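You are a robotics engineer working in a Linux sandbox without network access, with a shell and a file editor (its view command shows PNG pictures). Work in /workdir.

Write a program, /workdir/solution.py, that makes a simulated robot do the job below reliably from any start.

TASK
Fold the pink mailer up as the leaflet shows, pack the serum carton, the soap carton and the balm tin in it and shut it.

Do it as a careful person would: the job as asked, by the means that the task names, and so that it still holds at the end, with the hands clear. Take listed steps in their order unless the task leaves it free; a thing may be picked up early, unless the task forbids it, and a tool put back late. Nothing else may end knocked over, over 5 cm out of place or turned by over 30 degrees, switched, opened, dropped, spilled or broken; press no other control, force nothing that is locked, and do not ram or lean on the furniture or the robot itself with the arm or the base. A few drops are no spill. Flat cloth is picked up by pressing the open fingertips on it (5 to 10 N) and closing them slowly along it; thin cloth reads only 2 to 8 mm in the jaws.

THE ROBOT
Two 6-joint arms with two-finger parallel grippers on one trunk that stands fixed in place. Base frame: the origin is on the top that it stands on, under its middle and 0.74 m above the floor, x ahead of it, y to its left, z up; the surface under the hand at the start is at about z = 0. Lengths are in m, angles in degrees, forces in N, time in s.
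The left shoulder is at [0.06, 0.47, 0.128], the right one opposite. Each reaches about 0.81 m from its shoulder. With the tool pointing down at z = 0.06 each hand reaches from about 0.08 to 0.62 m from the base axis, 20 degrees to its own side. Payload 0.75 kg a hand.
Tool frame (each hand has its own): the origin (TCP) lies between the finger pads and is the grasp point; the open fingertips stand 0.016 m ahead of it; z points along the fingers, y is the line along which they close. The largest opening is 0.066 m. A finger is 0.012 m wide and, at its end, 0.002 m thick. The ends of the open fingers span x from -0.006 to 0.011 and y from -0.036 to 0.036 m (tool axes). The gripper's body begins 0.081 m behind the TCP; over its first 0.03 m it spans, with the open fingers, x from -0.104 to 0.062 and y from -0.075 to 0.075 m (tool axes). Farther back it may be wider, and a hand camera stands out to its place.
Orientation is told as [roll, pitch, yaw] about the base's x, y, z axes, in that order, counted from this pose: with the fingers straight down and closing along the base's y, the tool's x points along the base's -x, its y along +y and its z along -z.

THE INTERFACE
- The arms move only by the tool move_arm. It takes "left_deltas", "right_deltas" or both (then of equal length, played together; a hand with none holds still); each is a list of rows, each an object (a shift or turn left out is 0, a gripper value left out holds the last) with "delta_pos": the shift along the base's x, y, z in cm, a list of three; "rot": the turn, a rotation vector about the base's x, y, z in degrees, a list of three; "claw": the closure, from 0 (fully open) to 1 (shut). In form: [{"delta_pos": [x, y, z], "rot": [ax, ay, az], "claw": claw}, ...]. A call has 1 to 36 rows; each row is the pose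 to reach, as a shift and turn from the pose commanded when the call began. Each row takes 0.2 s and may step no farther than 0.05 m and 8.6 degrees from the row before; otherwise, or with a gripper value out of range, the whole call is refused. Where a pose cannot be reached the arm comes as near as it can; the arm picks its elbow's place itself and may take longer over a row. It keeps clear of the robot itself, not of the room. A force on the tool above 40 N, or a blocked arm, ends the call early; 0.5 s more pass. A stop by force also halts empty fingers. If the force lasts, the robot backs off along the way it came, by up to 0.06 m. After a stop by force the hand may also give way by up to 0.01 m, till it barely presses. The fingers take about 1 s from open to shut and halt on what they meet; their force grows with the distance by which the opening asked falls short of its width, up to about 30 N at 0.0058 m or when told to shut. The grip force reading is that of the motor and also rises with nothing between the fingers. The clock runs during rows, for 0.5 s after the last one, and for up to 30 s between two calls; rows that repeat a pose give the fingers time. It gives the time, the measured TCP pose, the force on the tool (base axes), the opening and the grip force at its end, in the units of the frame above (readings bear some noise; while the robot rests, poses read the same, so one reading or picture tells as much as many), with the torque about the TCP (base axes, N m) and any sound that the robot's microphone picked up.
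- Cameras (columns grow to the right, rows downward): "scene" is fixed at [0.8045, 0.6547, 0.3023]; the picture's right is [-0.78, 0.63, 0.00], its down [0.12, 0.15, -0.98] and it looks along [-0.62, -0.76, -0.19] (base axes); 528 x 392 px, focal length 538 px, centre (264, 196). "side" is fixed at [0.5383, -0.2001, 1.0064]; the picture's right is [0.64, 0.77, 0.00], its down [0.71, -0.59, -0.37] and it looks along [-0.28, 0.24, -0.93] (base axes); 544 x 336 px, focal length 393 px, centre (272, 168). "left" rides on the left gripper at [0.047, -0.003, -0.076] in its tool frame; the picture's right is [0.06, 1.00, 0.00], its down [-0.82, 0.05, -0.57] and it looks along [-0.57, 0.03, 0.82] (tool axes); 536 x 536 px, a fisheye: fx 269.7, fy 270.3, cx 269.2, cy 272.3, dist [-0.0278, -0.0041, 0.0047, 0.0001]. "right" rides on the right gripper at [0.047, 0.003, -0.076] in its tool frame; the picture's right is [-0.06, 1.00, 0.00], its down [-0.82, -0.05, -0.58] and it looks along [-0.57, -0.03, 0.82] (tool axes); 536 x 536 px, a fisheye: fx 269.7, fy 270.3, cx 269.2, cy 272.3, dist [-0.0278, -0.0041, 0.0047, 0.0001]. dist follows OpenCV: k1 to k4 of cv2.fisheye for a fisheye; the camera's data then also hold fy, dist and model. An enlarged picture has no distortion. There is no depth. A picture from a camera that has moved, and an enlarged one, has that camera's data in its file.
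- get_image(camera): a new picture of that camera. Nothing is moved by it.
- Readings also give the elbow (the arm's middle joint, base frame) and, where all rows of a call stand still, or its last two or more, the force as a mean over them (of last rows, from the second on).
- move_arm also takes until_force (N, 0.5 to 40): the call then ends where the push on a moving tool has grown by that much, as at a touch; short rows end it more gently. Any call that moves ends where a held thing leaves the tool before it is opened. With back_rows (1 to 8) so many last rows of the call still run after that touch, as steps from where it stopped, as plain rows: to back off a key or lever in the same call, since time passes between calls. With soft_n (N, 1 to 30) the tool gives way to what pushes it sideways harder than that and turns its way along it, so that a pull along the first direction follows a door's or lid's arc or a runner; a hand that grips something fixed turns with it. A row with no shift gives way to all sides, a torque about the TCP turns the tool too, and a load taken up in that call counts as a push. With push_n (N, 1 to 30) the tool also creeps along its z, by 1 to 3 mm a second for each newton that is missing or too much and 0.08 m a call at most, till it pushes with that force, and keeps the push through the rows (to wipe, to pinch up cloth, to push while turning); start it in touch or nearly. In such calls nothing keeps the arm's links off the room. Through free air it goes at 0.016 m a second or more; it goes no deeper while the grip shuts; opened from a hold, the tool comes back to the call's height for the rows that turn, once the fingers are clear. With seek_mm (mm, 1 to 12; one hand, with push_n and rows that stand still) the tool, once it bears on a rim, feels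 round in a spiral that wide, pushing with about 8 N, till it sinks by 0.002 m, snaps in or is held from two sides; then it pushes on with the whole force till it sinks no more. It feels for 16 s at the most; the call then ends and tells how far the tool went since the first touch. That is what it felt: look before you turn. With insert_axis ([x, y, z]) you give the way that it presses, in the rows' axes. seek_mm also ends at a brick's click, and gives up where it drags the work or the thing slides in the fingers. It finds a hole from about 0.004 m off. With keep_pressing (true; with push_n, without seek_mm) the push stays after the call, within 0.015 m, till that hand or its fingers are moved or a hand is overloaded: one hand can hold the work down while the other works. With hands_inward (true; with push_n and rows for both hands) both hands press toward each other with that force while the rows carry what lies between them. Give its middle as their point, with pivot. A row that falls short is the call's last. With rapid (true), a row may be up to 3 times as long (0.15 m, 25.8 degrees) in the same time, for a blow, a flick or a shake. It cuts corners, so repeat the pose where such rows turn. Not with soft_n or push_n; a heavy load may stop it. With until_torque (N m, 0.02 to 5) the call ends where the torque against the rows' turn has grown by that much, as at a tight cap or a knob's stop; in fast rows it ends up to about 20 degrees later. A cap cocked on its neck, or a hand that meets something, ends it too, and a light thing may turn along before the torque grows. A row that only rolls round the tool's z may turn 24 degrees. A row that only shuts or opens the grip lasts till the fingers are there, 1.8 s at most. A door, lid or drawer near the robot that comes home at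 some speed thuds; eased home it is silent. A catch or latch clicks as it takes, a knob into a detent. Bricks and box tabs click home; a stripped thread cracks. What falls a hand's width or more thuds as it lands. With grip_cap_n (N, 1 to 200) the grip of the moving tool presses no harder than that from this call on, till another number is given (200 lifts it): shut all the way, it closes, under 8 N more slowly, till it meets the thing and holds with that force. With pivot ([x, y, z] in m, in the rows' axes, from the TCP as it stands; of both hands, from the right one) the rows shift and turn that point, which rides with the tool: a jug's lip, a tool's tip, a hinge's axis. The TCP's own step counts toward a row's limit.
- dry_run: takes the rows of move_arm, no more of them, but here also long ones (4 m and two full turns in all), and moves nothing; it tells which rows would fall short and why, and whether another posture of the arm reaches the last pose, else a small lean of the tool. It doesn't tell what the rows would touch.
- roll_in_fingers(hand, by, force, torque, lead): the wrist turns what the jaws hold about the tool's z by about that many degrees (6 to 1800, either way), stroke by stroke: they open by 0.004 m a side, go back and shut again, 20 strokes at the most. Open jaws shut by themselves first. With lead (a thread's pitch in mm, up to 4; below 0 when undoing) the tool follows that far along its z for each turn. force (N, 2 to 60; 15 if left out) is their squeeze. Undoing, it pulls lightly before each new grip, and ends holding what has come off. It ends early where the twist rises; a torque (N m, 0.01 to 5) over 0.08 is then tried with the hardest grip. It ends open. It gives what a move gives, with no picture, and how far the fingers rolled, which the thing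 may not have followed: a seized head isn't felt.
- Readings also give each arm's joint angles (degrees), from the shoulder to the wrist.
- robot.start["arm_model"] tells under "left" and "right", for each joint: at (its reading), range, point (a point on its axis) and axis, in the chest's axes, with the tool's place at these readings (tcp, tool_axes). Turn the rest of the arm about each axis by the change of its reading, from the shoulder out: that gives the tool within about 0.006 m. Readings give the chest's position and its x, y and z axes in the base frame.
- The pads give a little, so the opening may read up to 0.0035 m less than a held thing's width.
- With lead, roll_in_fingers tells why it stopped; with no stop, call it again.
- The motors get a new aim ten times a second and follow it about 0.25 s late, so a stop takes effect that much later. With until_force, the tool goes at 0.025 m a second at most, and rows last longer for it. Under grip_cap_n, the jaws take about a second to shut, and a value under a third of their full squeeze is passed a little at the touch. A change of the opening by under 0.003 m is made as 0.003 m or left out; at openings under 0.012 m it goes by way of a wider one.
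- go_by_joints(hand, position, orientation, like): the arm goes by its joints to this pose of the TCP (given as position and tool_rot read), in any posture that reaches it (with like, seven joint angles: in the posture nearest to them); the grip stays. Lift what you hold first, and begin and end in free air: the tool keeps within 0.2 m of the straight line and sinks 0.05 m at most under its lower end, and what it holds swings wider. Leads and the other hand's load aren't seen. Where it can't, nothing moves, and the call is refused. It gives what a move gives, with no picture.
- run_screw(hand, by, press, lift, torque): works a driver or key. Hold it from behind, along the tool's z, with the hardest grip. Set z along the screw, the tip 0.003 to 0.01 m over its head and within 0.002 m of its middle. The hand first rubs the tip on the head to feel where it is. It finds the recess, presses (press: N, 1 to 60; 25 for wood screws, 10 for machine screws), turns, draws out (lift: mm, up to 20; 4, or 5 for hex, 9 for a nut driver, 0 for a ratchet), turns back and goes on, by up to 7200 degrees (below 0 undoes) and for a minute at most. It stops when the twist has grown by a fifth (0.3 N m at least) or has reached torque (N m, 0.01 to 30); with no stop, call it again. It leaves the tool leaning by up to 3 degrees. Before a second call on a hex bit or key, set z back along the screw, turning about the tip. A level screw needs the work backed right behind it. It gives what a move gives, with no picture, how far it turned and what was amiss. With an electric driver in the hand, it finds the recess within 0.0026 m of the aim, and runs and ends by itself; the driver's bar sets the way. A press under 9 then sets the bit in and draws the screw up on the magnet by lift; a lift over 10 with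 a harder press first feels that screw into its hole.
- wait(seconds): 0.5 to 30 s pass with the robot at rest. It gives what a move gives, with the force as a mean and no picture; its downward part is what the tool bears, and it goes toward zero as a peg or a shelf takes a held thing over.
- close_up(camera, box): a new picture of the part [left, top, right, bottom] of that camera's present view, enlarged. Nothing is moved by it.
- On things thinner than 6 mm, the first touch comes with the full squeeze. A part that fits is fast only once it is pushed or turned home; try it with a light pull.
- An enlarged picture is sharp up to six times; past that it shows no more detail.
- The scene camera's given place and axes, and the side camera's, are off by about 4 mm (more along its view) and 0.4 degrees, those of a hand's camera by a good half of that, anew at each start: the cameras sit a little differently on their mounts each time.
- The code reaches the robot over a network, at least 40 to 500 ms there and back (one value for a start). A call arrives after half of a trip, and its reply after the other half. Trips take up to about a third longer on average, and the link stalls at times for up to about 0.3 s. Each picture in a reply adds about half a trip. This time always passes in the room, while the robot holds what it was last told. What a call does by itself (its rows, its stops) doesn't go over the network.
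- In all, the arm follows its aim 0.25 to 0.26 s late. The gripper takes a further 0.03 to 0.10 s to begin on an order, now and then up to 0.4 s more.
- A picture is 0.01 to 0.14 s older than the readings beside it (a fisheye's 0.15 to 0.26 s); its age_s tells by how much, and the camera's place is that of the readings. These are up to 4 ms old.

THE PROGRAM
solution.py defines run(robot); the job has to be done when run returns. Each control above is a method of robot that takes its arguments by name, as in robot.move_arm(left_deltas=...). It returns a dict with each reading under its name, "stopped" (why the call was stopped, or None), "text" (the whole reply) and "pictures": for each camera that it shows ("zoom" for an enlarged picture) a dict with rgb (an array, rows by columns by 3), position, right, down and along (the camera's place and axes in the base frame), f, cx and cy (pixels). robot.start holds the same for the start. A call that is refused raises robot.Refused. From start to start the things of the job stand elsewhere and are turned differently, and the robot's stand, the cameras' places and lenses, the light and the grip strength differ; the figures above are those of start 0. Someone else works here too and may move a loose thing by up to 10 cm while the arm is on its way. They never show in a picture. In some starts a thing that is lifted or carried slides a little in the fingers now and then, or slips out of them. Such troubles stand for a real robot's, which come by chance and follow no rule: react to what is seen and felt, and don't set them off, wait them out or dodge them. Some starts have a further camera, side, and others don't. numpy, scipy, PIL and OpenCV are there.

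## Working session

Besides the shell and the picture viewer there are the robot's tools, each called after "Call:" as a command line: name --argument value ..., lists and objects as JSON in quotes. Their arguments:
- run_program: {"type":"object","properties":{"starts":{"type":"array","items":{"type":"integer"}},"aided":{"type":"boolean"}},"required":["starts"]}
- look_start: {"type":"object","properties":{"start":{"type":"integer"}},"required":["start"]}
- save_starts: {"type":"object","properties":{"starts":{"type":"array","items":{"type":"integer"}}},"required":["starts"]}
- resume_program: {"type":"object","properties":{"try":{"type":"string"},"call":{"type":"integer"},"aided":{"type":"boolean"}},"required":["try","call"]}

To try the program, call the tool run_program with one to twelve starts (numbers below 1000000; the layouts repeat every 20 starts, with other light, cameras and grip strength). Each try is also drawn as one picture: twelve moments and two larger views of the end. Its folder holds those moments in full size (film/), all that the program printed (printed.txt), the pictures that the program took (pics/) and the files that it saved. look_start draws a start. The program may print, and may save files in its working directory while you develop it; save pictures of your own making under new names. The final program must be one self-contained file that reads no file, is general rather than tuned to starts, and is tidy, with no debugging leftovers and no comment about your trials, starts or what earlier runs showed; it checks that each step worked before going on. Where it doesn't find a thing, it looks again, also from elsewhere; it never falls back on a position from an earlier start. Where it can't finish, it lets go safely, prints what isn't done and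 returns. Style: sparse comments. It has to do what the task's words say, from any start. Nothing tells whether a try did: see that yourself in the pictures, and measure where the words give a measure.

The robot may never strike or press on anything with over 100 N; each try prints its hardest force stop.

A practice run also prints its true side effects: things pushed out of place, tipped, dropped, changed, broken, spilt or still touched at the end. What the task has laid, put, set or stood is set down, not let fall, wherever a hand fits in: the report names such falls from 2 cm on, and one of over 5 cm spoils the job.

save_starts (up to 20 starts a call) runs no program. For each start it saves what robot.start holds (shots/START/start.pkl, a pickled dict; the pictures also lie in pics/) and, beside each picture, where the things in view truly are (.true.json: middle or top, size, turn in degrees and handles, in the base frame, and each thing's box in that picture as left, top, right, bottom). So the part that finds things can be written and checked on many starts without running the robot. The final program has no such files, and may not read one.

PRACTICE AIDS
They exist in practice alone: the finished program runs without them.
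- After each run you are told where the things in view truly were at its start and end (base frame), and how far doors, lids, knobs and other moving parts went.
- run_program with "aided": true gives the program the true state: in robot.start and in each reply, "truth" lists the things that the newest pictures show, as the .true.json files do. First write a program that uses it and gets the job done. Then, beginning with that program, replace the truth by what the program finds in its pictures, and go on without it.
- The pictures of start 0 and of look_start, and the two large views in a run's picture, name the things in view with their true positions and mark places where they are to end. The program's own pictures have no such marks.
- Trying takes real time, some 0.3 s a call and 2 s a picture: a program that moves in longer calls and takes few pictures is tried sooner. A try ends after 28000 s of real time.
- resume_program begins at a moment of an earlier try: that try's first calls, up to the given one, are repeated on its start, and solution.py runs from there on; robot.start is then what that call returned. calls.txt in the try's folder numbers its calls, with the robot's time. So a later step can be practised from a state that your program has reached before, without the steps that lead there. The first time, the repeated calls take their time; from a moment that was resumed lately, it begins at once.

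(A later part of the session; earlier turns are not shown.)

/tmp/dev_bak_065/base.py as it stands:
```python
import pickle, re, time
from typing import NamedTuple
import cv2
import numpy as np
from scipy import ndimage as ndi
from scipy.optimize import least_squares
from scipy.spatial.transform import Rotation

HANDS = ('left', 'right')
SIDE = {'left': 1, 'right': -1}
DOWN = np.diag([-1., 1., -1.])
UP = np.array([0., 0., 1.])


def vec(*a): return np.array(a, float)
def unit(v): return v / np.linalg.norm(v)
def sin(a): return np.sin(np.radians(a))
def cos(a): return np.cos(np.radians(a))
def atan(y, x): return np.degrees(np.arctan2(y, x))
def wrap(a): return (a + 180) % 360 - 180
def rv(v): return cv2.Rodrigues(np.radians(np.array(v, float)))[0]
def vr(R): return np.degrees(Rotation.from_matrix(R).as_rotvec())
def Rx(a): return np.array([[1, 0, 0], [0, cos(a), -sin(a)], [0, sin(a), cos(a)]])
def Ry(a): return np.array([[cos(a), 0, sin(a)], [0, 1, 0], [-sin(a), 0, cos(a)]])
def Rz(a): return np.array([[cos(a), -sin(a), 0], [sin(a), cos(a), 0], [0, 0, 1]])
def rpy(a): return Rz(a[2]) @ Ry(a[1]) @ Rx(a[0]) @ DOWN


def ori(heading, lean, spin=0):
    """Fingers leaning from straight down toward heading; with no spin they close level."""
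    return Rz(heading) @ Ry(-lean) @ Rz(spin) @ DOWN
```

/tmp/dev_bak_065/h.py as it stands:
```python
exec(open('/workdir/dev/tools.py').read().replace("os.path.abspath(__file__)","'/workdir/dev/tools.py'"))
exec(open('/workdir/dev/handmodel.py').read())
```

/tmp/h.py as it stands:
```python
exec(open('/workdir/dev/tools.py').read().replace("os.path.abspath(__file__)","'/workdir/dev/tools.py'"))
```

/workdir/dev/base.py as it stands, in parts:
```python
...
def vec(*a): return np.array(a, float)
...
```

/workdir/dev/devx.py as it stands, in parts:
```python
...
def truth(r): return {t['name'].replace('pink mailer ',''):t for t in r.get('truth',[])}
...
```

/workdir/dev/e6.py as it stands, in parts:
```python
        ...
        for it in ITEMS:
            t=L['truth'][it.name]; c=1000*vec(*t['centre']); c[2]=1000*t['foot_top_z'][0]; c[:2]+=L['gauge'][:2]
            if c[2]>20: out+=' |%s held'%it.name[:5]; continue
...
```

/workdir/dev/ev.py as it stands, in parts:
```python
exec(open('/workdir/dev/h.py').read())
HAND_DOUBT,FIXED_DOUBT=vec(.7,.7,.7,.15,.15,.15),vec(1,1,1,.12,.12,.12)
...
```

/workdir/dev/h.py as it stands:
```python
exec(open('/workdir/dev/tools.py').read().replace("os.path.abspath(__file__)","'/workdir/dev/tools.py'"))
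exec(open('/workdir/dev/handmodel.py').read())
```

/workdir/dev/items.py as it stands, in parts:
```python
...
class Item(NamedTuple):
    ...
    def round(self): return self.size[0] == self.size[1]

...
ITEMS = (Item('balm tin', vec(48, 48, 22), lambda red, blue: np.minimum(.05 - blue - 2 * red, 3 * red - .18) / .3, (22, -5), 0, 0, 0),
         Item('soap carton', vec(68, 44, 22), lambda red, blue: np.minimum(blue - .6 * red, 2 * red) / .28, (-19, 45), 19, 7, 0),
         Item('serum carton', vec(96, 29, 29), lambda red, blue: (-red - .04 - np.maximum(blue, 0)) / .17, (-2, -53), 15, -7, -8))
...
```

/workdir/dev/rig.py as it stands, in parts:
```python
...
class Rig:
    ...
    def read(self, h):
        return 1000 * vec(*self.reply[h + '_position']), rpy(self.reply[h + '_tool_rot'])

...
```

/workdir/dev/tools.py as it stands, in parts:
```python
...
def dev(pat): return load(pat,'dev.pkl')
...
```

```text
truly, parts that move: pink mailer right outer wall turns from 90 (shut) to 0 (open) degrees: -0 at the start, -0 to -0 on the way, -0 at the end; pink mailer right wall top turns from 90 (shut) to 0 (open) degrees: 0 at the start, 0 to 0 on the way, 0 at the end; pink mailer right back ear turns from 90 (shut) to 0 (open) degrees: 0 at the start, 0 to 0 on the way, -0 at the end; pink mailer right inner wall turns from 90 (shut) to 0 (open) degrees: 0 at the start, 0 to 0 on the way, 0 at the end; pink mailer right front ear turns from 90 (shut) to 0 (open) degrees: -0 at the start, -0 to -0 on the way, 0 at the end; pink mailer back wall turns from 90 (shut) to 0 (open) degrees: -0 at the start, -0 to -0 on the way, 0 at the end; pink mailer front wall turns from 90 (shut) to 0 (open) degrees: 0 at the start, 0 to 0 on the way, 0 at the end; pink mailer right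 lid wing turns from 90 (shut) to 0 (open) degrees: 0 at the start, 0 to 0 on the way, 0 at the end
calibrated [7, 8] [ 252.8 -118.7  -23.2] 0.69 0.93
held balm tin 0.87 [1.5 0.  0.2] [-0.  -1.2  0. ] 46.4
held soap carton 0.93 [-0.4 -0.  -1.5] [ 0. -0. -0.] 42.9
held serum carton 0.86 [-1.   0.   0.8] [-0.   3.2  0. ] 28.1
DONE pack_serum

start 51: the program ran to its end; ended at 208 s after 102 calls; force stops 0; side effects: none; picture: runs/066_start51/film.png
truly, at the start (base frame, m): pink mailer middle [0.248, -0.105, 0.002], turned 95.0 degrees; serum carton middle [0.207, 0.242, 0.024], turned 75.0 degrees; pink mailer inside top [0.244, -0.106, 0.003], turned 95.0 degrees; soap carton middle [0.275, 0.225, 0.02], turned 68.0 degrees; balm tin middle [0.343, 0.195, 0.02], turned 72.0 degrees; pink mailer front wall middle [0.337, -0.098, 0.002], turned to 0.0 degrees (shut 90.0, open 0.0); pink mailer right front ear middle [0.325, 0.023, 0.002], turned to -0.0 degrees (shut 90.0, open 0.0); pink mailer left front ear middle [0.346, -0.219, 0.002], turned to -0.0 degrees (shut 90.0, open 0.0); pink mailer right outer wall middle [0.237, 0.023, 0.002], turned to -0.0 degrees (shut 90.0, open 0.0); pink mailer left outer wall middle [0.259, -0.234, 0.002], turned to -0.0 degrees (shut 90.0, open 0.0); pink mailer back wall middle [0.158, -0.113, 0.002], turned to -0.0 degrees (shut 90.0, open 0.0); pink mailer right wall top middle [0.234, 0.057, 0.002], turned to 0.0 degrees (shut 90.0, open 0.0); pink mailer left wall top middle [0.261, -0.268, 0.002], turned to 0.0 degrees (shut 90.0, open 0.0); pink mailer right inner wall middle [0.231, 0.09, 0.002], turned to 0.0 degrees (shut 90.0, open 0.0); order board middle [0.276, 0.22, 0.005],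 turned 72.0 degrees; pink mailer right back ear middle [0.15, 0.008, 0.002], turned to 0.0 degrees (shut 90.0, open 0.0)
truly, at the end (base frame, m): pink mailer middle [0.248, -0.105, 0.002], turned 95.0 degrees; serum carton middle [0.248, -0.041, 0.018], turned -1.0 degrees; pink mailer inside top [0.244, -0.106, 0.003], turned 95.0 degrees; soap carton middle [0.234, 0.056, 0.014], turned 0.0 degrees; balm tin middle [0.277, 0.006, 0.014], turned 7.0 degrees; pink mailer right outer wall middle [0.237, 0.023, 0.002], turned to -0.0 degrees (shut 90.0, open 0.0); pink mailer right front ear middle [0.325, 0.023, 0.002], turned to 0.0 degrees (shut 90.0, open 0.0); pink mailer right wall top middle [0.234, 0.057, 0.002], turned to 0.0 degrees (shut 90.0, open 0.0); pink mailer front wall middle [0.337, -0.098, 0.002], turned to 0.0 degrees (shut 90.0, open 0.0); pink mailer right back ear middle [0.15, 0.008, 0.002], turned to 0.0 degrees (shut 90.0, open 0.0); pink mailer right inner wall middle [0.231, 0.09, 0.002], turned to 0.1 degrees (shut 90.0, open 0.0); pink mailer back wall middle [0.158, -0.113, 0.002], turned to -0.0 degrees (shut 90.0, open 0.0); pink mailer left inner wall middle [0.264, -0.301, 0.002], turned to 0.0 degrees (shut 90.0, open 0.0); pink mailer right lid wing middle [0.061, -0.011, 0.002], turned to 0.0 degrees (shut 90.0, open 0.0); pink mailer left wall top middle [0.261, -0.268, 0.002], turned to -0.0 degrees (shut 90.0, open 0.0); pink mailer left outer wall middle [0.259, -0.234, 0.002], turned to -0.0 degrees (shut 90.0, open 0.0)
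truly, parts that move: pink mailer front wall turns from 90 (shut) to 0 (open) degrees: 0 at the start, 0 to 0 on the way, 0 at the end; pink mailer right front ear turns from 90 (shut) to 0 (open) degrees: -0 at the start, -0 to -0 on the way, 0 at the end; pink mailer left front ear turns from 90 (shut) to 0 (open) degrees: -0 at the start, -0 to -0 on the way, -0 at the end; pink mailer right outer wall turns from 90 (shut) to 0 (open) degrees: -0 at the start, -0 to -0 on the way, -0 at the end; pink mailer left outer wall turns from 90 (shut) to 0 (open) degrees: -0 at the start, -0 to -0 on the way, -0 at the end; pink mailer back wall turns from 90 (shut) to 0 (open) degrees: -0 at the start, -0 to -0 on the way, -0 at the end; pink mailer right wall top turns from 90 (shut) to 0 (open) degrees: 0 at the start, 0 to 0.1 on the way, 0 at the end; pink mailer left wall top turns from 90 (shut) to 0 (open) degrees: 0 at the start, 0 to 0 on the way, -0 at the end
calibrated [7, 8] [ 245.5 -106.     5.1] 0.81 0.94
held balm tin 0.89 [ 1.9  0.  -2.9] [ 0. -1.  0.] 46.5
held soap carton 0.95 [-0.2 -0.   1.2] [ 0.  -1.5  0. ] 43.1
held serum carton 0.92 [ 0.2 -0.  -1. ] [-0.  -1.7 -0. ] 28.0
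DONE pack_serum
```

```bash
cd /workdir; cat > dev/items_ev.py <<'E'
exec(open('/workdir/dev/h.py').read())
def story(pat):
    d=dev(pat); last={}; print(pat,'gauge',d['gauge'])
    for i,e in enumerate(d['log'],d['base']+1):
        r=e['reply']; T=truth(r); st='/'.join(f for f,_ in e['stack'] if f not in('dev_run','_call','do','g','look'))
        if r.get('stopped'): print('  ',i,st,'STOP',r['stopped'][:50],e['pose']['left'][0].round(),r['text'][-200:].replace('\n',' ') if 'thud' in r['text'] else '')
        for it in ITEMS:
            if it.name in T:
                c=1000*vec(*T[it.name]['centre'])
                if it.name in last and abs(c-last[it.name]).max()>3 and c[1]>100 : print('  ',i,st,it.name[:5],last[it.name],'->',c,'yaw',T[it.name]['yaw'],'tilt',T[it.name]['tilt'],'hand',e['pose']['left'][0].round())
                last[it.name]=c
    for L in d['looks']:
        if L['tag']=='item':
            t=L['truth'][L['names'][0]]; c=1000*vec(*t['centre']); c[2]=1000*t['foot_top_z'][0]; c[:2]+=d['gauge'][:2]
            print('   ',L['names'][0][:2],'z%d'%L['poses']['left'][0][2],None if L['out'] is None else (L['out'][0]-c).round().astype(int),end='')
    print()
for p in sys.argv[1:]: story(p)
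E
python3 dev/items_ev.py 066_start4{0,1,2,3,4,5,6,7,8,9} 066_start5{0,1}
```

```text
066_start40 gauge [-3.8  0.   0.1]
   48 pack balm  [354. 216.  20.] -> [355. 214. 100.] yaw 87.0 tilt 0 hand [350. 214.  98.]
   70 pack soap  [280. 227.  20.] -> [281. 227. 101.] yaw 83.0 tilt 0 hand [277. 227.  97.]
   90 pack serum [208. 226.  23.] -> [209. 226. 104.] yaw 90.0 tilt 0 hand [205. 217.  97.]
    ba z150 [ 0 -1  0]    ba z53 [ 0 -1  0]    ba z105 [-1  0 -2]    so z150 [-1 -2  0]    so z54 [-1 -1  0]    so z108 [-1  0 -2]    se z149 [-2 -2  0]    se z55 [-1  0  0]    se z109 [-1 -1 -2]
066_start41 gauge [-1.7 -1.3  0.1]
   46 pack balm  [337. 220.  20.] -> [341. 219.  99.] yaw 77.0 tilt 1 hand [343. 218.  97.]
   68 pack soap  [268. 245.  20.] -> [268. 246. 100.] yaw 72.0 tilt 0 hand [270. 245.  98.]
   93 pack serum [200. 258.  23.] -> [201. 258. 103.] yaw 80.0 tilt 0 hand [201. 250.  97.]
    ba z150 [4 0 0]    ba z54 [5 0 0]    ba z106 [ 2  0 -2]    so z149 [4 0 0]    so z55 [ 4 -1  0]    so z109 [ 2 14  2]    se z148 None    se z149 [0 0 0]    se z54 [5 1 0]    se z107 [ 1  1 -2]
066_start42 gauge [-1.   6.   0.5]
   46 pack balm  [342. 258.  20.] -> [345. 258.  98.] yaw 105.0 tilt 1 hand [339. 266.  96.]
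   68 pack soap  [272. 245.  20.] -> [271. 245.  99.] yaw 102.0 tilt 0 hand [265. 251.  98.]
   90 pack serum [204. 222.  24.] -> [205. 221. 103.] yaw 107.0 tilt 1 hand [202. 220.  97.]
    ba z149 [-5  1  0]    ba z54 [-6  1  0]    ba z112 [ 0  0 -2]    so z148 [-5  0  0]    so z54 [-4  0  0]    so z112 [-2  0 -2]    se z149 [-5 -1  0]    se z53 [-4 -1  0]    se z107 [-1  0 -2]
066_start43 gauge [ 0.5 -2.4 -0.4]
   48 pack balm  [334. 246.  20.] -> [334. 245. 100.] yaw 95.0 tilt 0 hand [337. 240.  98.]
   71 pack soap  [259. 246.  20.] -> [259. 246.  97.] yaw 91.0 tilt 0 hand [263. 245.  95.]
   94 pack serum [192. 237.  23.] -> [191. 237. 102.] yaw 98.0 tilt 0 hand [196. 227.  97.]
    ba z151 [3 0 0]    ba z54 [ 3 -2  0]    ba z107 [ 2  0 -2]    so z150 [3 0 0]    so z54 [ 3 -1  0]    so z106 [ 2  1 -2]    se z150 [2 0 0]    se z54 [3 0 0]    se z110 [ 1  0 -2]
066_start44 gauge [-7.2  0.2 -0.2]
   48 pack balm  [342. 213.  20.] -> [342. 211. 100.] yaw 84.0 tilt 0 hand [335. 211. 100.]
   62 pack/reach_for soap  [268. 228.  20.] -> [314. 226.  20.] yaw 83.0 tilt 0 hand [260. 228.  56.]
   63 pack/reach_for/settle soap  [314. 226.  20.] -> [326. 226.  20.] yaw 83.0 tilt 0 hand [260. 228.  55.]
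   75 pack soap  [326. 225.  20.] -> [325. 227.  97.] yaw 83.0 tilt 0 hand [317. 227.  98.]
   101 pack serum [196. 231.  23.] -> [200. 232. 104.] yaw 88.0 tilt 0 hand [193. 224.  97.]
    ba z150 [0 0 0]    ba z54 [ 0 -1  0]    ba z110 [ 1  0 -2]    so z148 [-2  0  0]    so z54 [ 5 -1  0]    so z55 [-1 -1  0]    so z112 [ 0  0 -2]    se z149 [-8  1  0]    se z54 [0 0 0]    se z56 [0 0 0]    se z111 [ 0  0 -2]
066_start45 gauge [-4.1  0.6 -0.6]
   47 pack balm  [337. 215.  20.] -> [338. 213. 100.] yaw 93.0 tilt 0 hand [338. 213.  98.]
   70 pack soap  [263. 218.  20.] -> [261. 217. 100.] yaw 89.0 tilt 0 hand [261. 219.  97.]
   86 pack serum [193. 210.  23.] -> [194. 209. 103.] yaw 97.0 tilt 0 hand [194. 202.  97.]
    ba z150 [ 3 -1  0]    ba z53 [ 3 -2  0]    ba z107 [ 1  0 -2]    so z149 [3 0 0]    so z56 [ 3 -1  0]    so z108 [ 3 13 -2]    se z148 [1 0 0]    se z56 [ 4 -1  0]    se z109 [ 1 -1 -2]
066_start46 gauge [-2.6 -2.8 -1. ]
   46 pack balm  [336. 196.  20.] -> [338. 199.  99.] yaw 74.0 tilt 0 hand [337. 193.  97.]
   68 pack soap  [268. 226.  20.] -> [267. 225.  99.] yaw 69.0 tilt 0 hand [268. 222.  96.]
   93 pack serum [200. 242.  23.] -> [201. 243. 102.] yaw 76.0 tilt 0 hand [200. 232.  95.]
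    ba z150 [3 0 0]    ba z54 [ 3 -1  0]    ba z107 [ 2 -1 -2]    so z151 [2 1 0]    so z53 [3 0 0]    so z108 [ 2 15 -2]    se z149 None    se z149 [0 2 0]    se z54 [3 0 0]    se z106 [ 1  0 -2]
066_start47 gauge [ 4.2 -0.1  0.2]
   48 pack balm  [348. 245.  20.] -> [348. 244.  98.] yaw 112.0 tilt 0 hand [350. 244.  97.]
   68 pack soap  [277. 223.  20.] -> [278. 224.  99.] yaw 107.0 tilt 0 hand [280. 225.  96.]
   85 pack serum [213. 195.  24.] -> [217. 196. 104.] yaw 108.0 tilt 0 hand [222. 189.  95.]
    ba z149 [-2  0  0]    ba z53 [-3  0  0]    ba z106 [ 0  1 -2]    so z150 [-3  0  0]    so z54 [-3  0  0]    so z108 [-1  0 -2]    se z149 [-4 -1  0]    se z55 [-2  0  0]    se z107 [ 0  1 -2]
066_start48 gauge [-0.3  0.7 -0.3]
   47 pack balm  [345. 236.  20.] -> [346. 234.  99.] yaw 91.0 tilt 0 hand [347. 235.  98.]
   70 pack soap  [271. 243.  20.] -> [271. 243. 101.] yaw 87.0 tilt 0 hand [271. 245.  98.]
   93 pack serum [202. 237.  23.] -> [202. 236. 103.] yaw 94.0 tilt 0 hand [203. 230.  96.]
    ba z150 [1 0 0]    ba z55 [1 0 0]    ba z109 [ 1  0 -2]    so z148 [2 1 0]    so z55 [1 0 0]    so z114 [ 1  1 -2]    se z148 None    se z150 [2 2 0]    se z55 [1 1 0]    se z105 [ 1  1 -2]
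066_start49 gauge [-2.2 -1.1 -0. ]
   48 pack STOP stopped in row 5 (left hand): the held thing left  [340. 222.  83.] 
   63 pack balm  [340. 224.  20.] -> [339. 223.  99.] yaw 85.0 tilt 0 hand [338. 222.  99.]
   86 pack soap  [265. 233.  20.] -> [269. 230.  99.] yaw 86.0 tilt 0 hand [267. 231.  96.]
   109 pack serum [197. 230.  23.] -> [197. 230. 104.] yaw 91.0 tilt 0 hand [195. 220. 100.]
    ba z150 [0 0 0]    ba z54 [1 0 0]    ba z149 [0 0 0]    ba z55 [0 0 0]    ba z107 [ 1 -1 -2]    so z150 [ 0 -1  0]    so z55 [ 1 -1  0]    so z112 [ 1  0 -2]    se z149 [-1  0  0]    se z56 [1 0 0]    se z108 [ 0  0 -2]
066_start50 gauge [-0.4  1.5 -0.2]
   48 pack balm  [345. 237.  20.] -> [346. 236. 100.] yaw 89.0 tilt 0 hand [347. 238.  96.]
   62 pack/reach_for soap  [272. 246.  20.] -> [300. 234.  20.] yaw 87.0 tilt 0 hand [273. 250.  58.]
   63 pack/reach_for/settle soap  [300. 234.  20.] -> [335. 219.  20.] yaw 93.0 tilt 0 hand [272. 248.  54.]
   78 pack soap  [335. 219.  20.] -> [335. 220. 100.] yaw 93.0 tilt 0 hand [336. 223.  97.]
   102 pack serum [202. 244.  23.] -> [203. 243. 103.] yaw 91.0 tilt 0 hand [204. 238.  97.]
    ba z151 [0 0 0]    ba z54 [0 0 0]    ba z107 [ 1  1 -2]    so z148 [1 1 0]    so z53 [12  1  0]    so z55 [1 0 0]    so z56 [1 0 0]    so z109 [ 0  2 -2]    se z149 [  0 -78  -8]    se z46 [0 0 0]    se z53 [1 0 0]    se z107 [ 0  1 -2]
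066_start51 gauge [-2.3 -1.   0.2]
   48 pack balm  [344. 195.  20.] -> [344. 196. 100.] yaw 77.0 tilt 0 hand [341. 195. 101.]
   68 pack soap  [274. 225.  20.] -> [277. 224. 100.] yaw 69.0 tilt 0 hand [275. 225.  95.]
   91 pack serum [207. 242.  23.] -> [207. 240. 104.] yaw 75.0 tilt 0 hand [203. 233.  98.]
    ba z149 [1 1 0]    ba z54 [1 0 0]    ba z104 [ 0  1 -2]    so z149 [0 1 0]    so z55 [1 1 0]    so z110 [ 0  0 -2]    se z148 None    se z149 [-3  1  0]    se z53 [0 1 0]    se z108 [ 1  1 -2]
```

```bash
cd /workdir && ls dev && wc -l dev/{base,kin,rig,model,vision,track,items,calib,job,plan,devx}.py && cat mk
```

```text
LIB
base.py
calib.py
devx.py
e2.py
e6.py
ev.py
h.py
handmodel.py
items.py
items_ev.py
job.py
kin.py
model.py
old
plan.py
rig.py
sim.py
tools.py
track.py
vision.py
   34 dev/base.py
  102 dev/kin.py
  172 dev/rig.py
   50 dev/model.py
  137 dev/vision.py
  195 dev/track.py
   98 dev/items.py
   63 dev/calib.py
  309 dev/job.py
  374 dev/plan.py
   90 dev/devx.py
 1624 total
#!/bin/bash
# usage: mk 'dev_run args' ['run globs', step]
cd /workdir/dev; cat $(cat LIB) > ../solution.py
if [ -n "$2" ]; then python3 -c "
import base64,glob,pickle,sys
out=[]
for pat in '$2'.split():
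    f=sorted(glob.glob('/workdir/runs/'+pat))[-1]; d=pickle.load(open(f+'/dev.pkl','rb')); S=d['marks']['$3']
    if 't' not in S: r=[e['reply'] for e in d['log'][:S['calls']-d['base']] if 'right_position' in e['reply']][-1]; S['t']=r['t']; S['p']=r['right_position']
    out.append(S); print(f,'resume at call',S['calls'],file=sys.stderr)
print('import base64\nSTATES=pickle.loads(base64.b64decode(%r))'%base64.b64encode(pickle.dumps(out)))" >> ../solution.py; fi
echo "def run(robot): dev_run(robot,$1)" >> ../solution.py; python3 -m py_compile ../solution.py; date
```

```bash
cd /workdir && cat dev/base.py dev/kin.py dev/rig.py
```

```text
import contextlib
import re
from typing import NamedTuple
import cv2
import numpy as np
from scipy import ndimage as ndi
from scipy.optimize import least_squares
from scipy.spatial.transform import Rotation

HANDS = ('left', 'right')
SIDE = {'left': 1, 'right': -1}
DOWN = np.diag([-1., 1., -1.])
UP = np.array([0., 0., 1.])


def vec(*a): return np.array(a, float)
def unit(v): return v / np.linalg.norm(v)
def sin(a): return np.sin(np.radians(a))
def cos(a): return np.cos(np.radians(a))
def atan(y, x): return np.degrees(np.arctan2(y, x))
def wrap(a): return (a + 180) % 360 - 180
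def rv(v): return cv2.Rodrigues(np.radians(np.array(v, float)))[0]
def vr(R): return np.degrees(Rotation.from_matrix(R).as_rotvec())
def Rx(a): return np.array([[1, 0, 0], [0, cos(a), -sin(a)], [0, sin(a), cos(a)]])
def Ry(a): return np.array([[cos(a), 0, sin(a)], [0, 1, 0], [-sin(a), 0, cos(a)]])
def Rz(a): return np.array([[cos(a), -sin(a), 0], [sin(a), cos(a), 0], [0, 0, 1]])
def rpy(a): return Rz(a[2]) @ Ry(a[1]) @ Rx(a[0]) @ DOWN


def ori(heading, lean, spin=0):
    """Fingers leaning from straight down toward heading; with no spin they close level."""
    return Rz(heading) @ Ry(-lean) @ Rz(spin) @ DOWN


# ---------------------------------------------------------------- arms (lengths in mm)

ELBOW = vec(59.55, 0, 300)
FORE, HAND = 300., 199.8
TIP = vec(3.5, 0, 16)   # between the fingertips, in the tool's frame
OPEN = 66.


class Stuck(Exception):
    pass


class Pose(NamedTuple):
    """A hand's state: the point between its fingertips, its axes, its opening and the force it bears on the work with."""
    at: np.ndarray
    axes: np.ndarray
    width: float = OPEN
    push: np.ndarray = np.zeros(3)

    @property
    def tool(self): return self.at - self.axes @ TIP, self.axes
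    def but(self, **changes): return self._replace(**changes)
    def moved(self, by): return Pose(self.at + by, self.axes, self.width)
    def within(self, p, R): return Pose(p + R @ self.at, R @ self.axes, self.width, R @ self.push)

    def toward(self, to, t):
        return Pose(self.at + t * (to.at - self.at), rv(t * vr(to.axes @ self.axes.T)) @ self.axes,
                    self.width + t * (to.width - self.width), self.push + t * (to.push - self.push))


def divided(paths, now, step, turn):
    """Cuts the hands' paths into equally many short steps."""
    poses = {h: [] for h in paths}
    for i in range(max(map(len, paths.values()))):
        to = {h: path[min(i, len(path) - 1)] for h, path in paths.items()}
        n = max(max(np.linalg.norm(to[h].at - now[h].at) / step, np.linalg.norm(vr(to[h].axes @ now[h].axes.T)) / turn)
                for h in paths)
        n = max(1, int(np.ceil(n - 1e-6)))
        for h in paths:
            poses[h] += [now[h].toward(to[h], k / n) for k in range(1, n + 1)]
        now = to
    return poses


def shoulder(h): return vec(60, 470 * SIDE[h], 128)


def chain(h, q):
    m, p = -SIDE[h], shoulder(h)
    R = Rz(m * q[0])
    axes = [m * UP, R[:, 1], R[:, 1]]
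    R = R @ Ry(q[1])
    elbow = p + R @ ELBOW
    R = R @ Ry(q[2])
    wrist = elbow + R[:, 2] * FORE
    axes.append(m * R[:, 2])
    R = R @ Rz(m * q[3])
    axes.append(R[:, 1])
    R = R @ Ry(q[4]) @ Rz(m * q[5])
    axes.append(m * R[:, 2])
    return wrist + R[:, 2] * HAND, R, np.array([p, p, elbow, elbow, wrist, wrist]), np.array(axes)


def fk(h, q): return chain(h, q)[:2]


def ik(h, p, R):
    m, upper, bend = -SIDE[h], np.linalg.norm(ELBOW), atan(ELBOW[0], ELBOW[2])
    w = p - R[:, 2] * HAND - shoulder(h)
    a, r = atan(w[1], w[0]), np.hypot(w[0], w[1])
    e = np.degrees(np.arccos(np.clip((w @ w - upper ** 2 - FORE ** 2) / (2 * upper * FORE), -1, 1)))
    s = atan(r, w[2]) - atan(FORE * sin(e), upper + FORE * cos(e))
    W = (Rz(a) @ Ry(s + e)).T @ R
    return vec(m * a, s - bend, e + bend, m * atan(W[1, 2], W[0, 2]),
               atan(np.hypot(W[0, 2], W[1, 2]), W[2, 2]), m * atan(W[2, 1], -W[2, 0]))


def margin(h, pose):
    """Degrees left before the pose runs into a joint limit, a stretched arm or a straight wrist."""
    q = ik(h, *pose.tool)
    return min(q[2] - 22, 170 - q[2], 66 - q[1], q[1] + 100, 122 - q[4], q[4] - 12, 168 - abs(q[5]), 150 - abs(q[3]))


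def reachable(h, pose):
    """The pose itself or, high enough up, the nearest one within the arm's stretch."""
    for pull in range(0, 41 if pose.at[2] > 75 else 1, 4):
        near = pose.but(at=pose.at + pull * unit((shoulder(h) - pose.at) * [1, 1, 0]))
        if margin(h, near) > -3:
            return near
    raise Stuck('the %s hand cannot reach %s' % (h, pose.at.round()))


def droop(h, q, push=np.zeros(3)):
    """Each joint's sag under the arm's weight and its push, and half the width of its friction band."""
    p, R, P, A = chain(h, q)
    masses = [((P[1] + P[2]) / 2, .8, 2), ((P[2] + P[4]) / 2, .75, 3), (P[4] + R @ [-20, 0, 100], .8, 6)]
    load = vec(*[sum(np.cross(c - P[j], -.0098 * m * UP) @ A[j] for c, m, n in masses if j < n) for j in range(6)])
    pushed = (np.cross(p + R @ TIP - P, push / 1000) * A).sum(1)
    return (load * [.25, .155, .195, .55, .4, .5] - pushed * [.8, .3, .35, .9, .45, 3],
            vec(.26, .2, .55, .2, .12, .35) + abs(load) * [0, .07, 0, .2, .4, 0])


class Arm:
    def __init__(self, name):
        self.name = name
        self.offset = np.zeros(6)   # true joint angles less their readings
        self.mount = np.zeros(6)    # the hand camera's shift and turn on its mount
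        self.way = np.zeros(6)      # which way each joint last moved, -1 to 1
        self.trim = np.zeros(6)
        self.low = 0.               # how much lower than reckoned its fingertips are
        self.sent = self.aim = None
        self.lost = False           # after a stop, the commanded pose is known only roughly


class Rig:
    """Moves both fingertip points to true poses, making up for joint offsets, sag and friction."""

    def __init__(self, robot):
        self.robot, self.reply = robot, robot.start
        self.arms = {h: Arm(h) for h in HANDS}
        self.carrying, self.heard = False, 0
        self.scene_fix = np.zeros(6)    # how the scene camera sits on its mount
        for h in HANDS:
            self.resync(h)

    def call(self, name, **args):
        try:
            reply = getattr(self.robot, name)(**args)
        except self.robot.Refused as refusal:
            self.give_up(str(refusal))
        if 'left_position' in reply:
            self.reply = reply
        self.heard += reply['text'].count('click')
        return reply

    def read(self, h):
        return 1000 * vec(*self.reply[h + '_position']), rpy(self.reply[h + '_tool_rot'])

    def joints(self, h): return ik(h, *self.read(h))
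    def width(self, h): return 1000 * self.reply[h + '_grip_width']
    def force(self, h): return vec(*self.reply[h + '_wrist_force'])

    def pose(self, h):
        p, R = fk(h, self.joints(h) + self.arms[h].offset)
        return Pose(p + R @ TIP - self.arms[h].low * UP, R, self.width(h))

    def wanted(self, h, to): return ik(h, *to.moved(self.arms[h].low * UP).tool) - self.arms[h].offset

    def resync(self, h):
        arm = self.arms[h]
        width = arm.aim.width if arm.aim else OPEN
        arm.sent, arm.aim, arm.trim = Pose(*self.read(h), width), self.pose(h).but(width=width), np.zeros(6)

    def give_up(self, why):
        for h, arm in self.arms.items():
            self.resync(h)
            arm.lost = True
        raise Stuck(why)

    def jump(self, h, to):
        """Goes through free air by the joints, which also makes the commanded pose known."""
        arm = self.arms[h]
        at, turn = fk(h, self.wanted(h, to))
        angles = Rotation.from_matrix(turn @ DOWN).as_euler('xyz', degrees=True)
        self.call('go_by_joints', hand=h, position=(at / 1000).tolist(), orientation=angles.tolist())
        arm.sent, arm.aim = Pose(at, turn, arm.aim.width), Pose(to.at, to.axes, arm.aim.width)
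        arm.trim, arm.lost = np.zeros(6), False

    def send(self, rows, **options):
        """Plays the commanded poses; goes on where card merely slipped from between the fingers."""
        while rows:
            rows = divided(rows, {h: self.arms[h].sent for h in rows}, 48, 8.4)
            deltas, done = {}, min(36, *map(len, rows.values()))
            for h, poses in rows.items():
                p0, R0 = self.arms[h].sent[:2]
                deltas[h + '_deltas'] = [{'delta_pos': ((to.at - p0) / 10).tolist(), 'rot': vr(to.axes @ R0.T).tolist(),
                                          'claw': float(np.clip(1 - to.width / OPEN, 0, 1))} for to in poses[:done]]
                self.arms[h].sent = poses[done - 1]
            reply = self.call('move_arm', **deltas, **options)
            if reply['stopped'] or re.search('measured one|out of reach', reply['text']):
                slipped = re.search(r'row (\d+) .*left the tool', reply['stopped'] or '')
                if self.carrying or not slipped:
                    self.give_up(reply['stopped'] or 'a hand fell short of its aim')
                count, done = max(map(len, rows.values())), max(min(int(slipped[1]), done) - 1, 0)
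                for h, arm in self.arms.items():
                    rows.setdefault(h, [arm.sent] * count)
                    arm.sent, arm.lost = Pose(*self.read(h), rows[h][done].width), True
            rows = {h: poses[done:] for h, poses in rows.items() if poses[done:]}

    def go(self, step=25., turn=6., hold=0, lead=.9, **paths):
        """The hands pass the poses of their paths together; lead is the share of the joints' friction made up for."""
        rows, steps = {}, divided(paths, {h: self.arms[h].aim for h in paths}, step, turn)
        for h, poses in {h: [reachable(h, to) for to in poses] for h, poses in steps.items()}.items():
            arm, last, rows[h] = self.arms[h], self.joints(h), []
            still = all(np.allclose(to.at, arm.aim.at) and np.allclose(to.axes, arm.aim.axes) for to in poses)
            for to in poses:
                q = self.wanted(h, to)
                if not still:
                    arm.way, last = np.clip(arm.way + (q - last) / .12, -1, 1), q
                rows[h].append(self.command(h, to, lead))
            rows[h] += rows[h][-1:] * hold
            arm.aim = poses[-1]
        self.send(rows)

    def command(self, h, to, lead=.9):
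        arm, q = self.arms[h], self.wanted(h, to)
        sag, band = droop(h, q, to.push)
        return Pose(*fk(h, q - sag + arm.way * band * lead + arm.trim), to.width)

    def travel(self, step=35., hold=0, **paths):
        """Like go, but the hands turn the way round that their joints allow."""
        for h in paths:
            if self.arms[h].lost:
                self.jump(h, reachable(h, self.pose(h).moved(10 * UP)))
        fine, now = {h: [] for h in paths}, {h: self.arms[h].aim for h in paths}
        for i in range(max(map(len, paths.values()))):
            to = {h: path[min(i, len(path) - 1)] for h, path in paths.items()}
            ends = {h: [ik(h, *pose.tool) for pose in (now[h], to[h])] for h in paths}
            n = max(max(np.linalg.norm(to[h].at - now[h].at) / step, abs(b - a).max() / 7) for h, (a, b) in ends.items())
            for h, (a, b) in ends.items():
                for t in np.linspace(0, 1, int(n) + 2)[1:]:
                    pose = now[h].toward(to[h], t)
                    fine[h].append(pose.but(axes=fk(h, a + t * (b - a))[1]) if abs(a - b)[[3, 5]].max() > 60 else pose)
            now = to
        for h in paths:
            self.arms[h].trim = np.zeros(6)
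        self.go(step=45, turn=8, hold=hold, **fine)

    def miss(self, h): return self.pose(h).at - self.arms[h].aim.at

    def settle(self, *hands, tolerance=.8, tries=3):
        """Works the last few millimetres off in free air."""
        for _ in range(tries):
            rows = {}
            for h in hands:
                arm = self.arms[h]
                if np.linalg.norm(self.miss(h)) > tolerance:
                    error = self.wanted(h, arm.aim) - self.joints(h)
                    error[abs(error) < [.04, .04, .05, .15, .1, .5]] = 0
                    onward = error * arm.way > .8 * abs(error)
                    arm.trim = np.clip(arm.trim + error * np.where(onward, 1, .4), -1, 1)
                    arm.way = np.where(error != 0, np.sign(error), arm.way)
                    rows[h] = [self.command(h, arm.aim)]
            if rows:
                self.send(rows)

    def camera(self, picture, name):
        """The picture with its camera's calibrated place in mm, and how far off that may still be."""
        axes = Rotation.from_matrix(np.c_[picture['right'], picture['down'], picture['along']]).as_matrix()
        view = dict(picture, name=name, position=1000 * picture['position'], axes=axes, doubt=np.repeat([.7, .15], 3))
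        if name not in HANDS:
            return dict(shifted(view, self.scene_fix), doubt=np.repeat([1, .12], 3))
        p, R = self.read(name)
        view['joints'] = self.joints(name)
        view['seat'] = R.T @ (view['position'] - p), R.T @ axes
        view['position'], view['axes'] = seated(view, self.arms[name].offset, self.arms[name].mount)
        return view

    def look(self, name):
        return develop(self.camera(self.call('get_image', camera=name)['pictures'][name], name))

    def zoom(self, centre, half):
        """The scene camera's enlarged picture of what lies this far round a point."""
        view = self.camera(self.robot.start['pictures']['scene'], 'scene')
        size = vec(*view['rgb'].shape[1::-1])
        reach = size * np.clip(half * view['f'] / ((centre - view['position']) @ view['axes'][:, 2]) / size[1], 1 / 12, 1 / 2)
        middle = np.clip(project(view, centre), reach, size - reach)
        reply = self.call('close_up', camera='scene', box=[*map(float, middle - reach), *map(float, middle + reach)])
        return develop(self.camera(reply['pictures']['zoom'], 'scene'))


def seated(view, offset, mount):
    p, R = fk(view['name'], view['joints'] + offset)
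    return p + R @ (view['seat'][0] + mount[:3]), R @ rv(mount[3:]) @ view['seat'][1]
```

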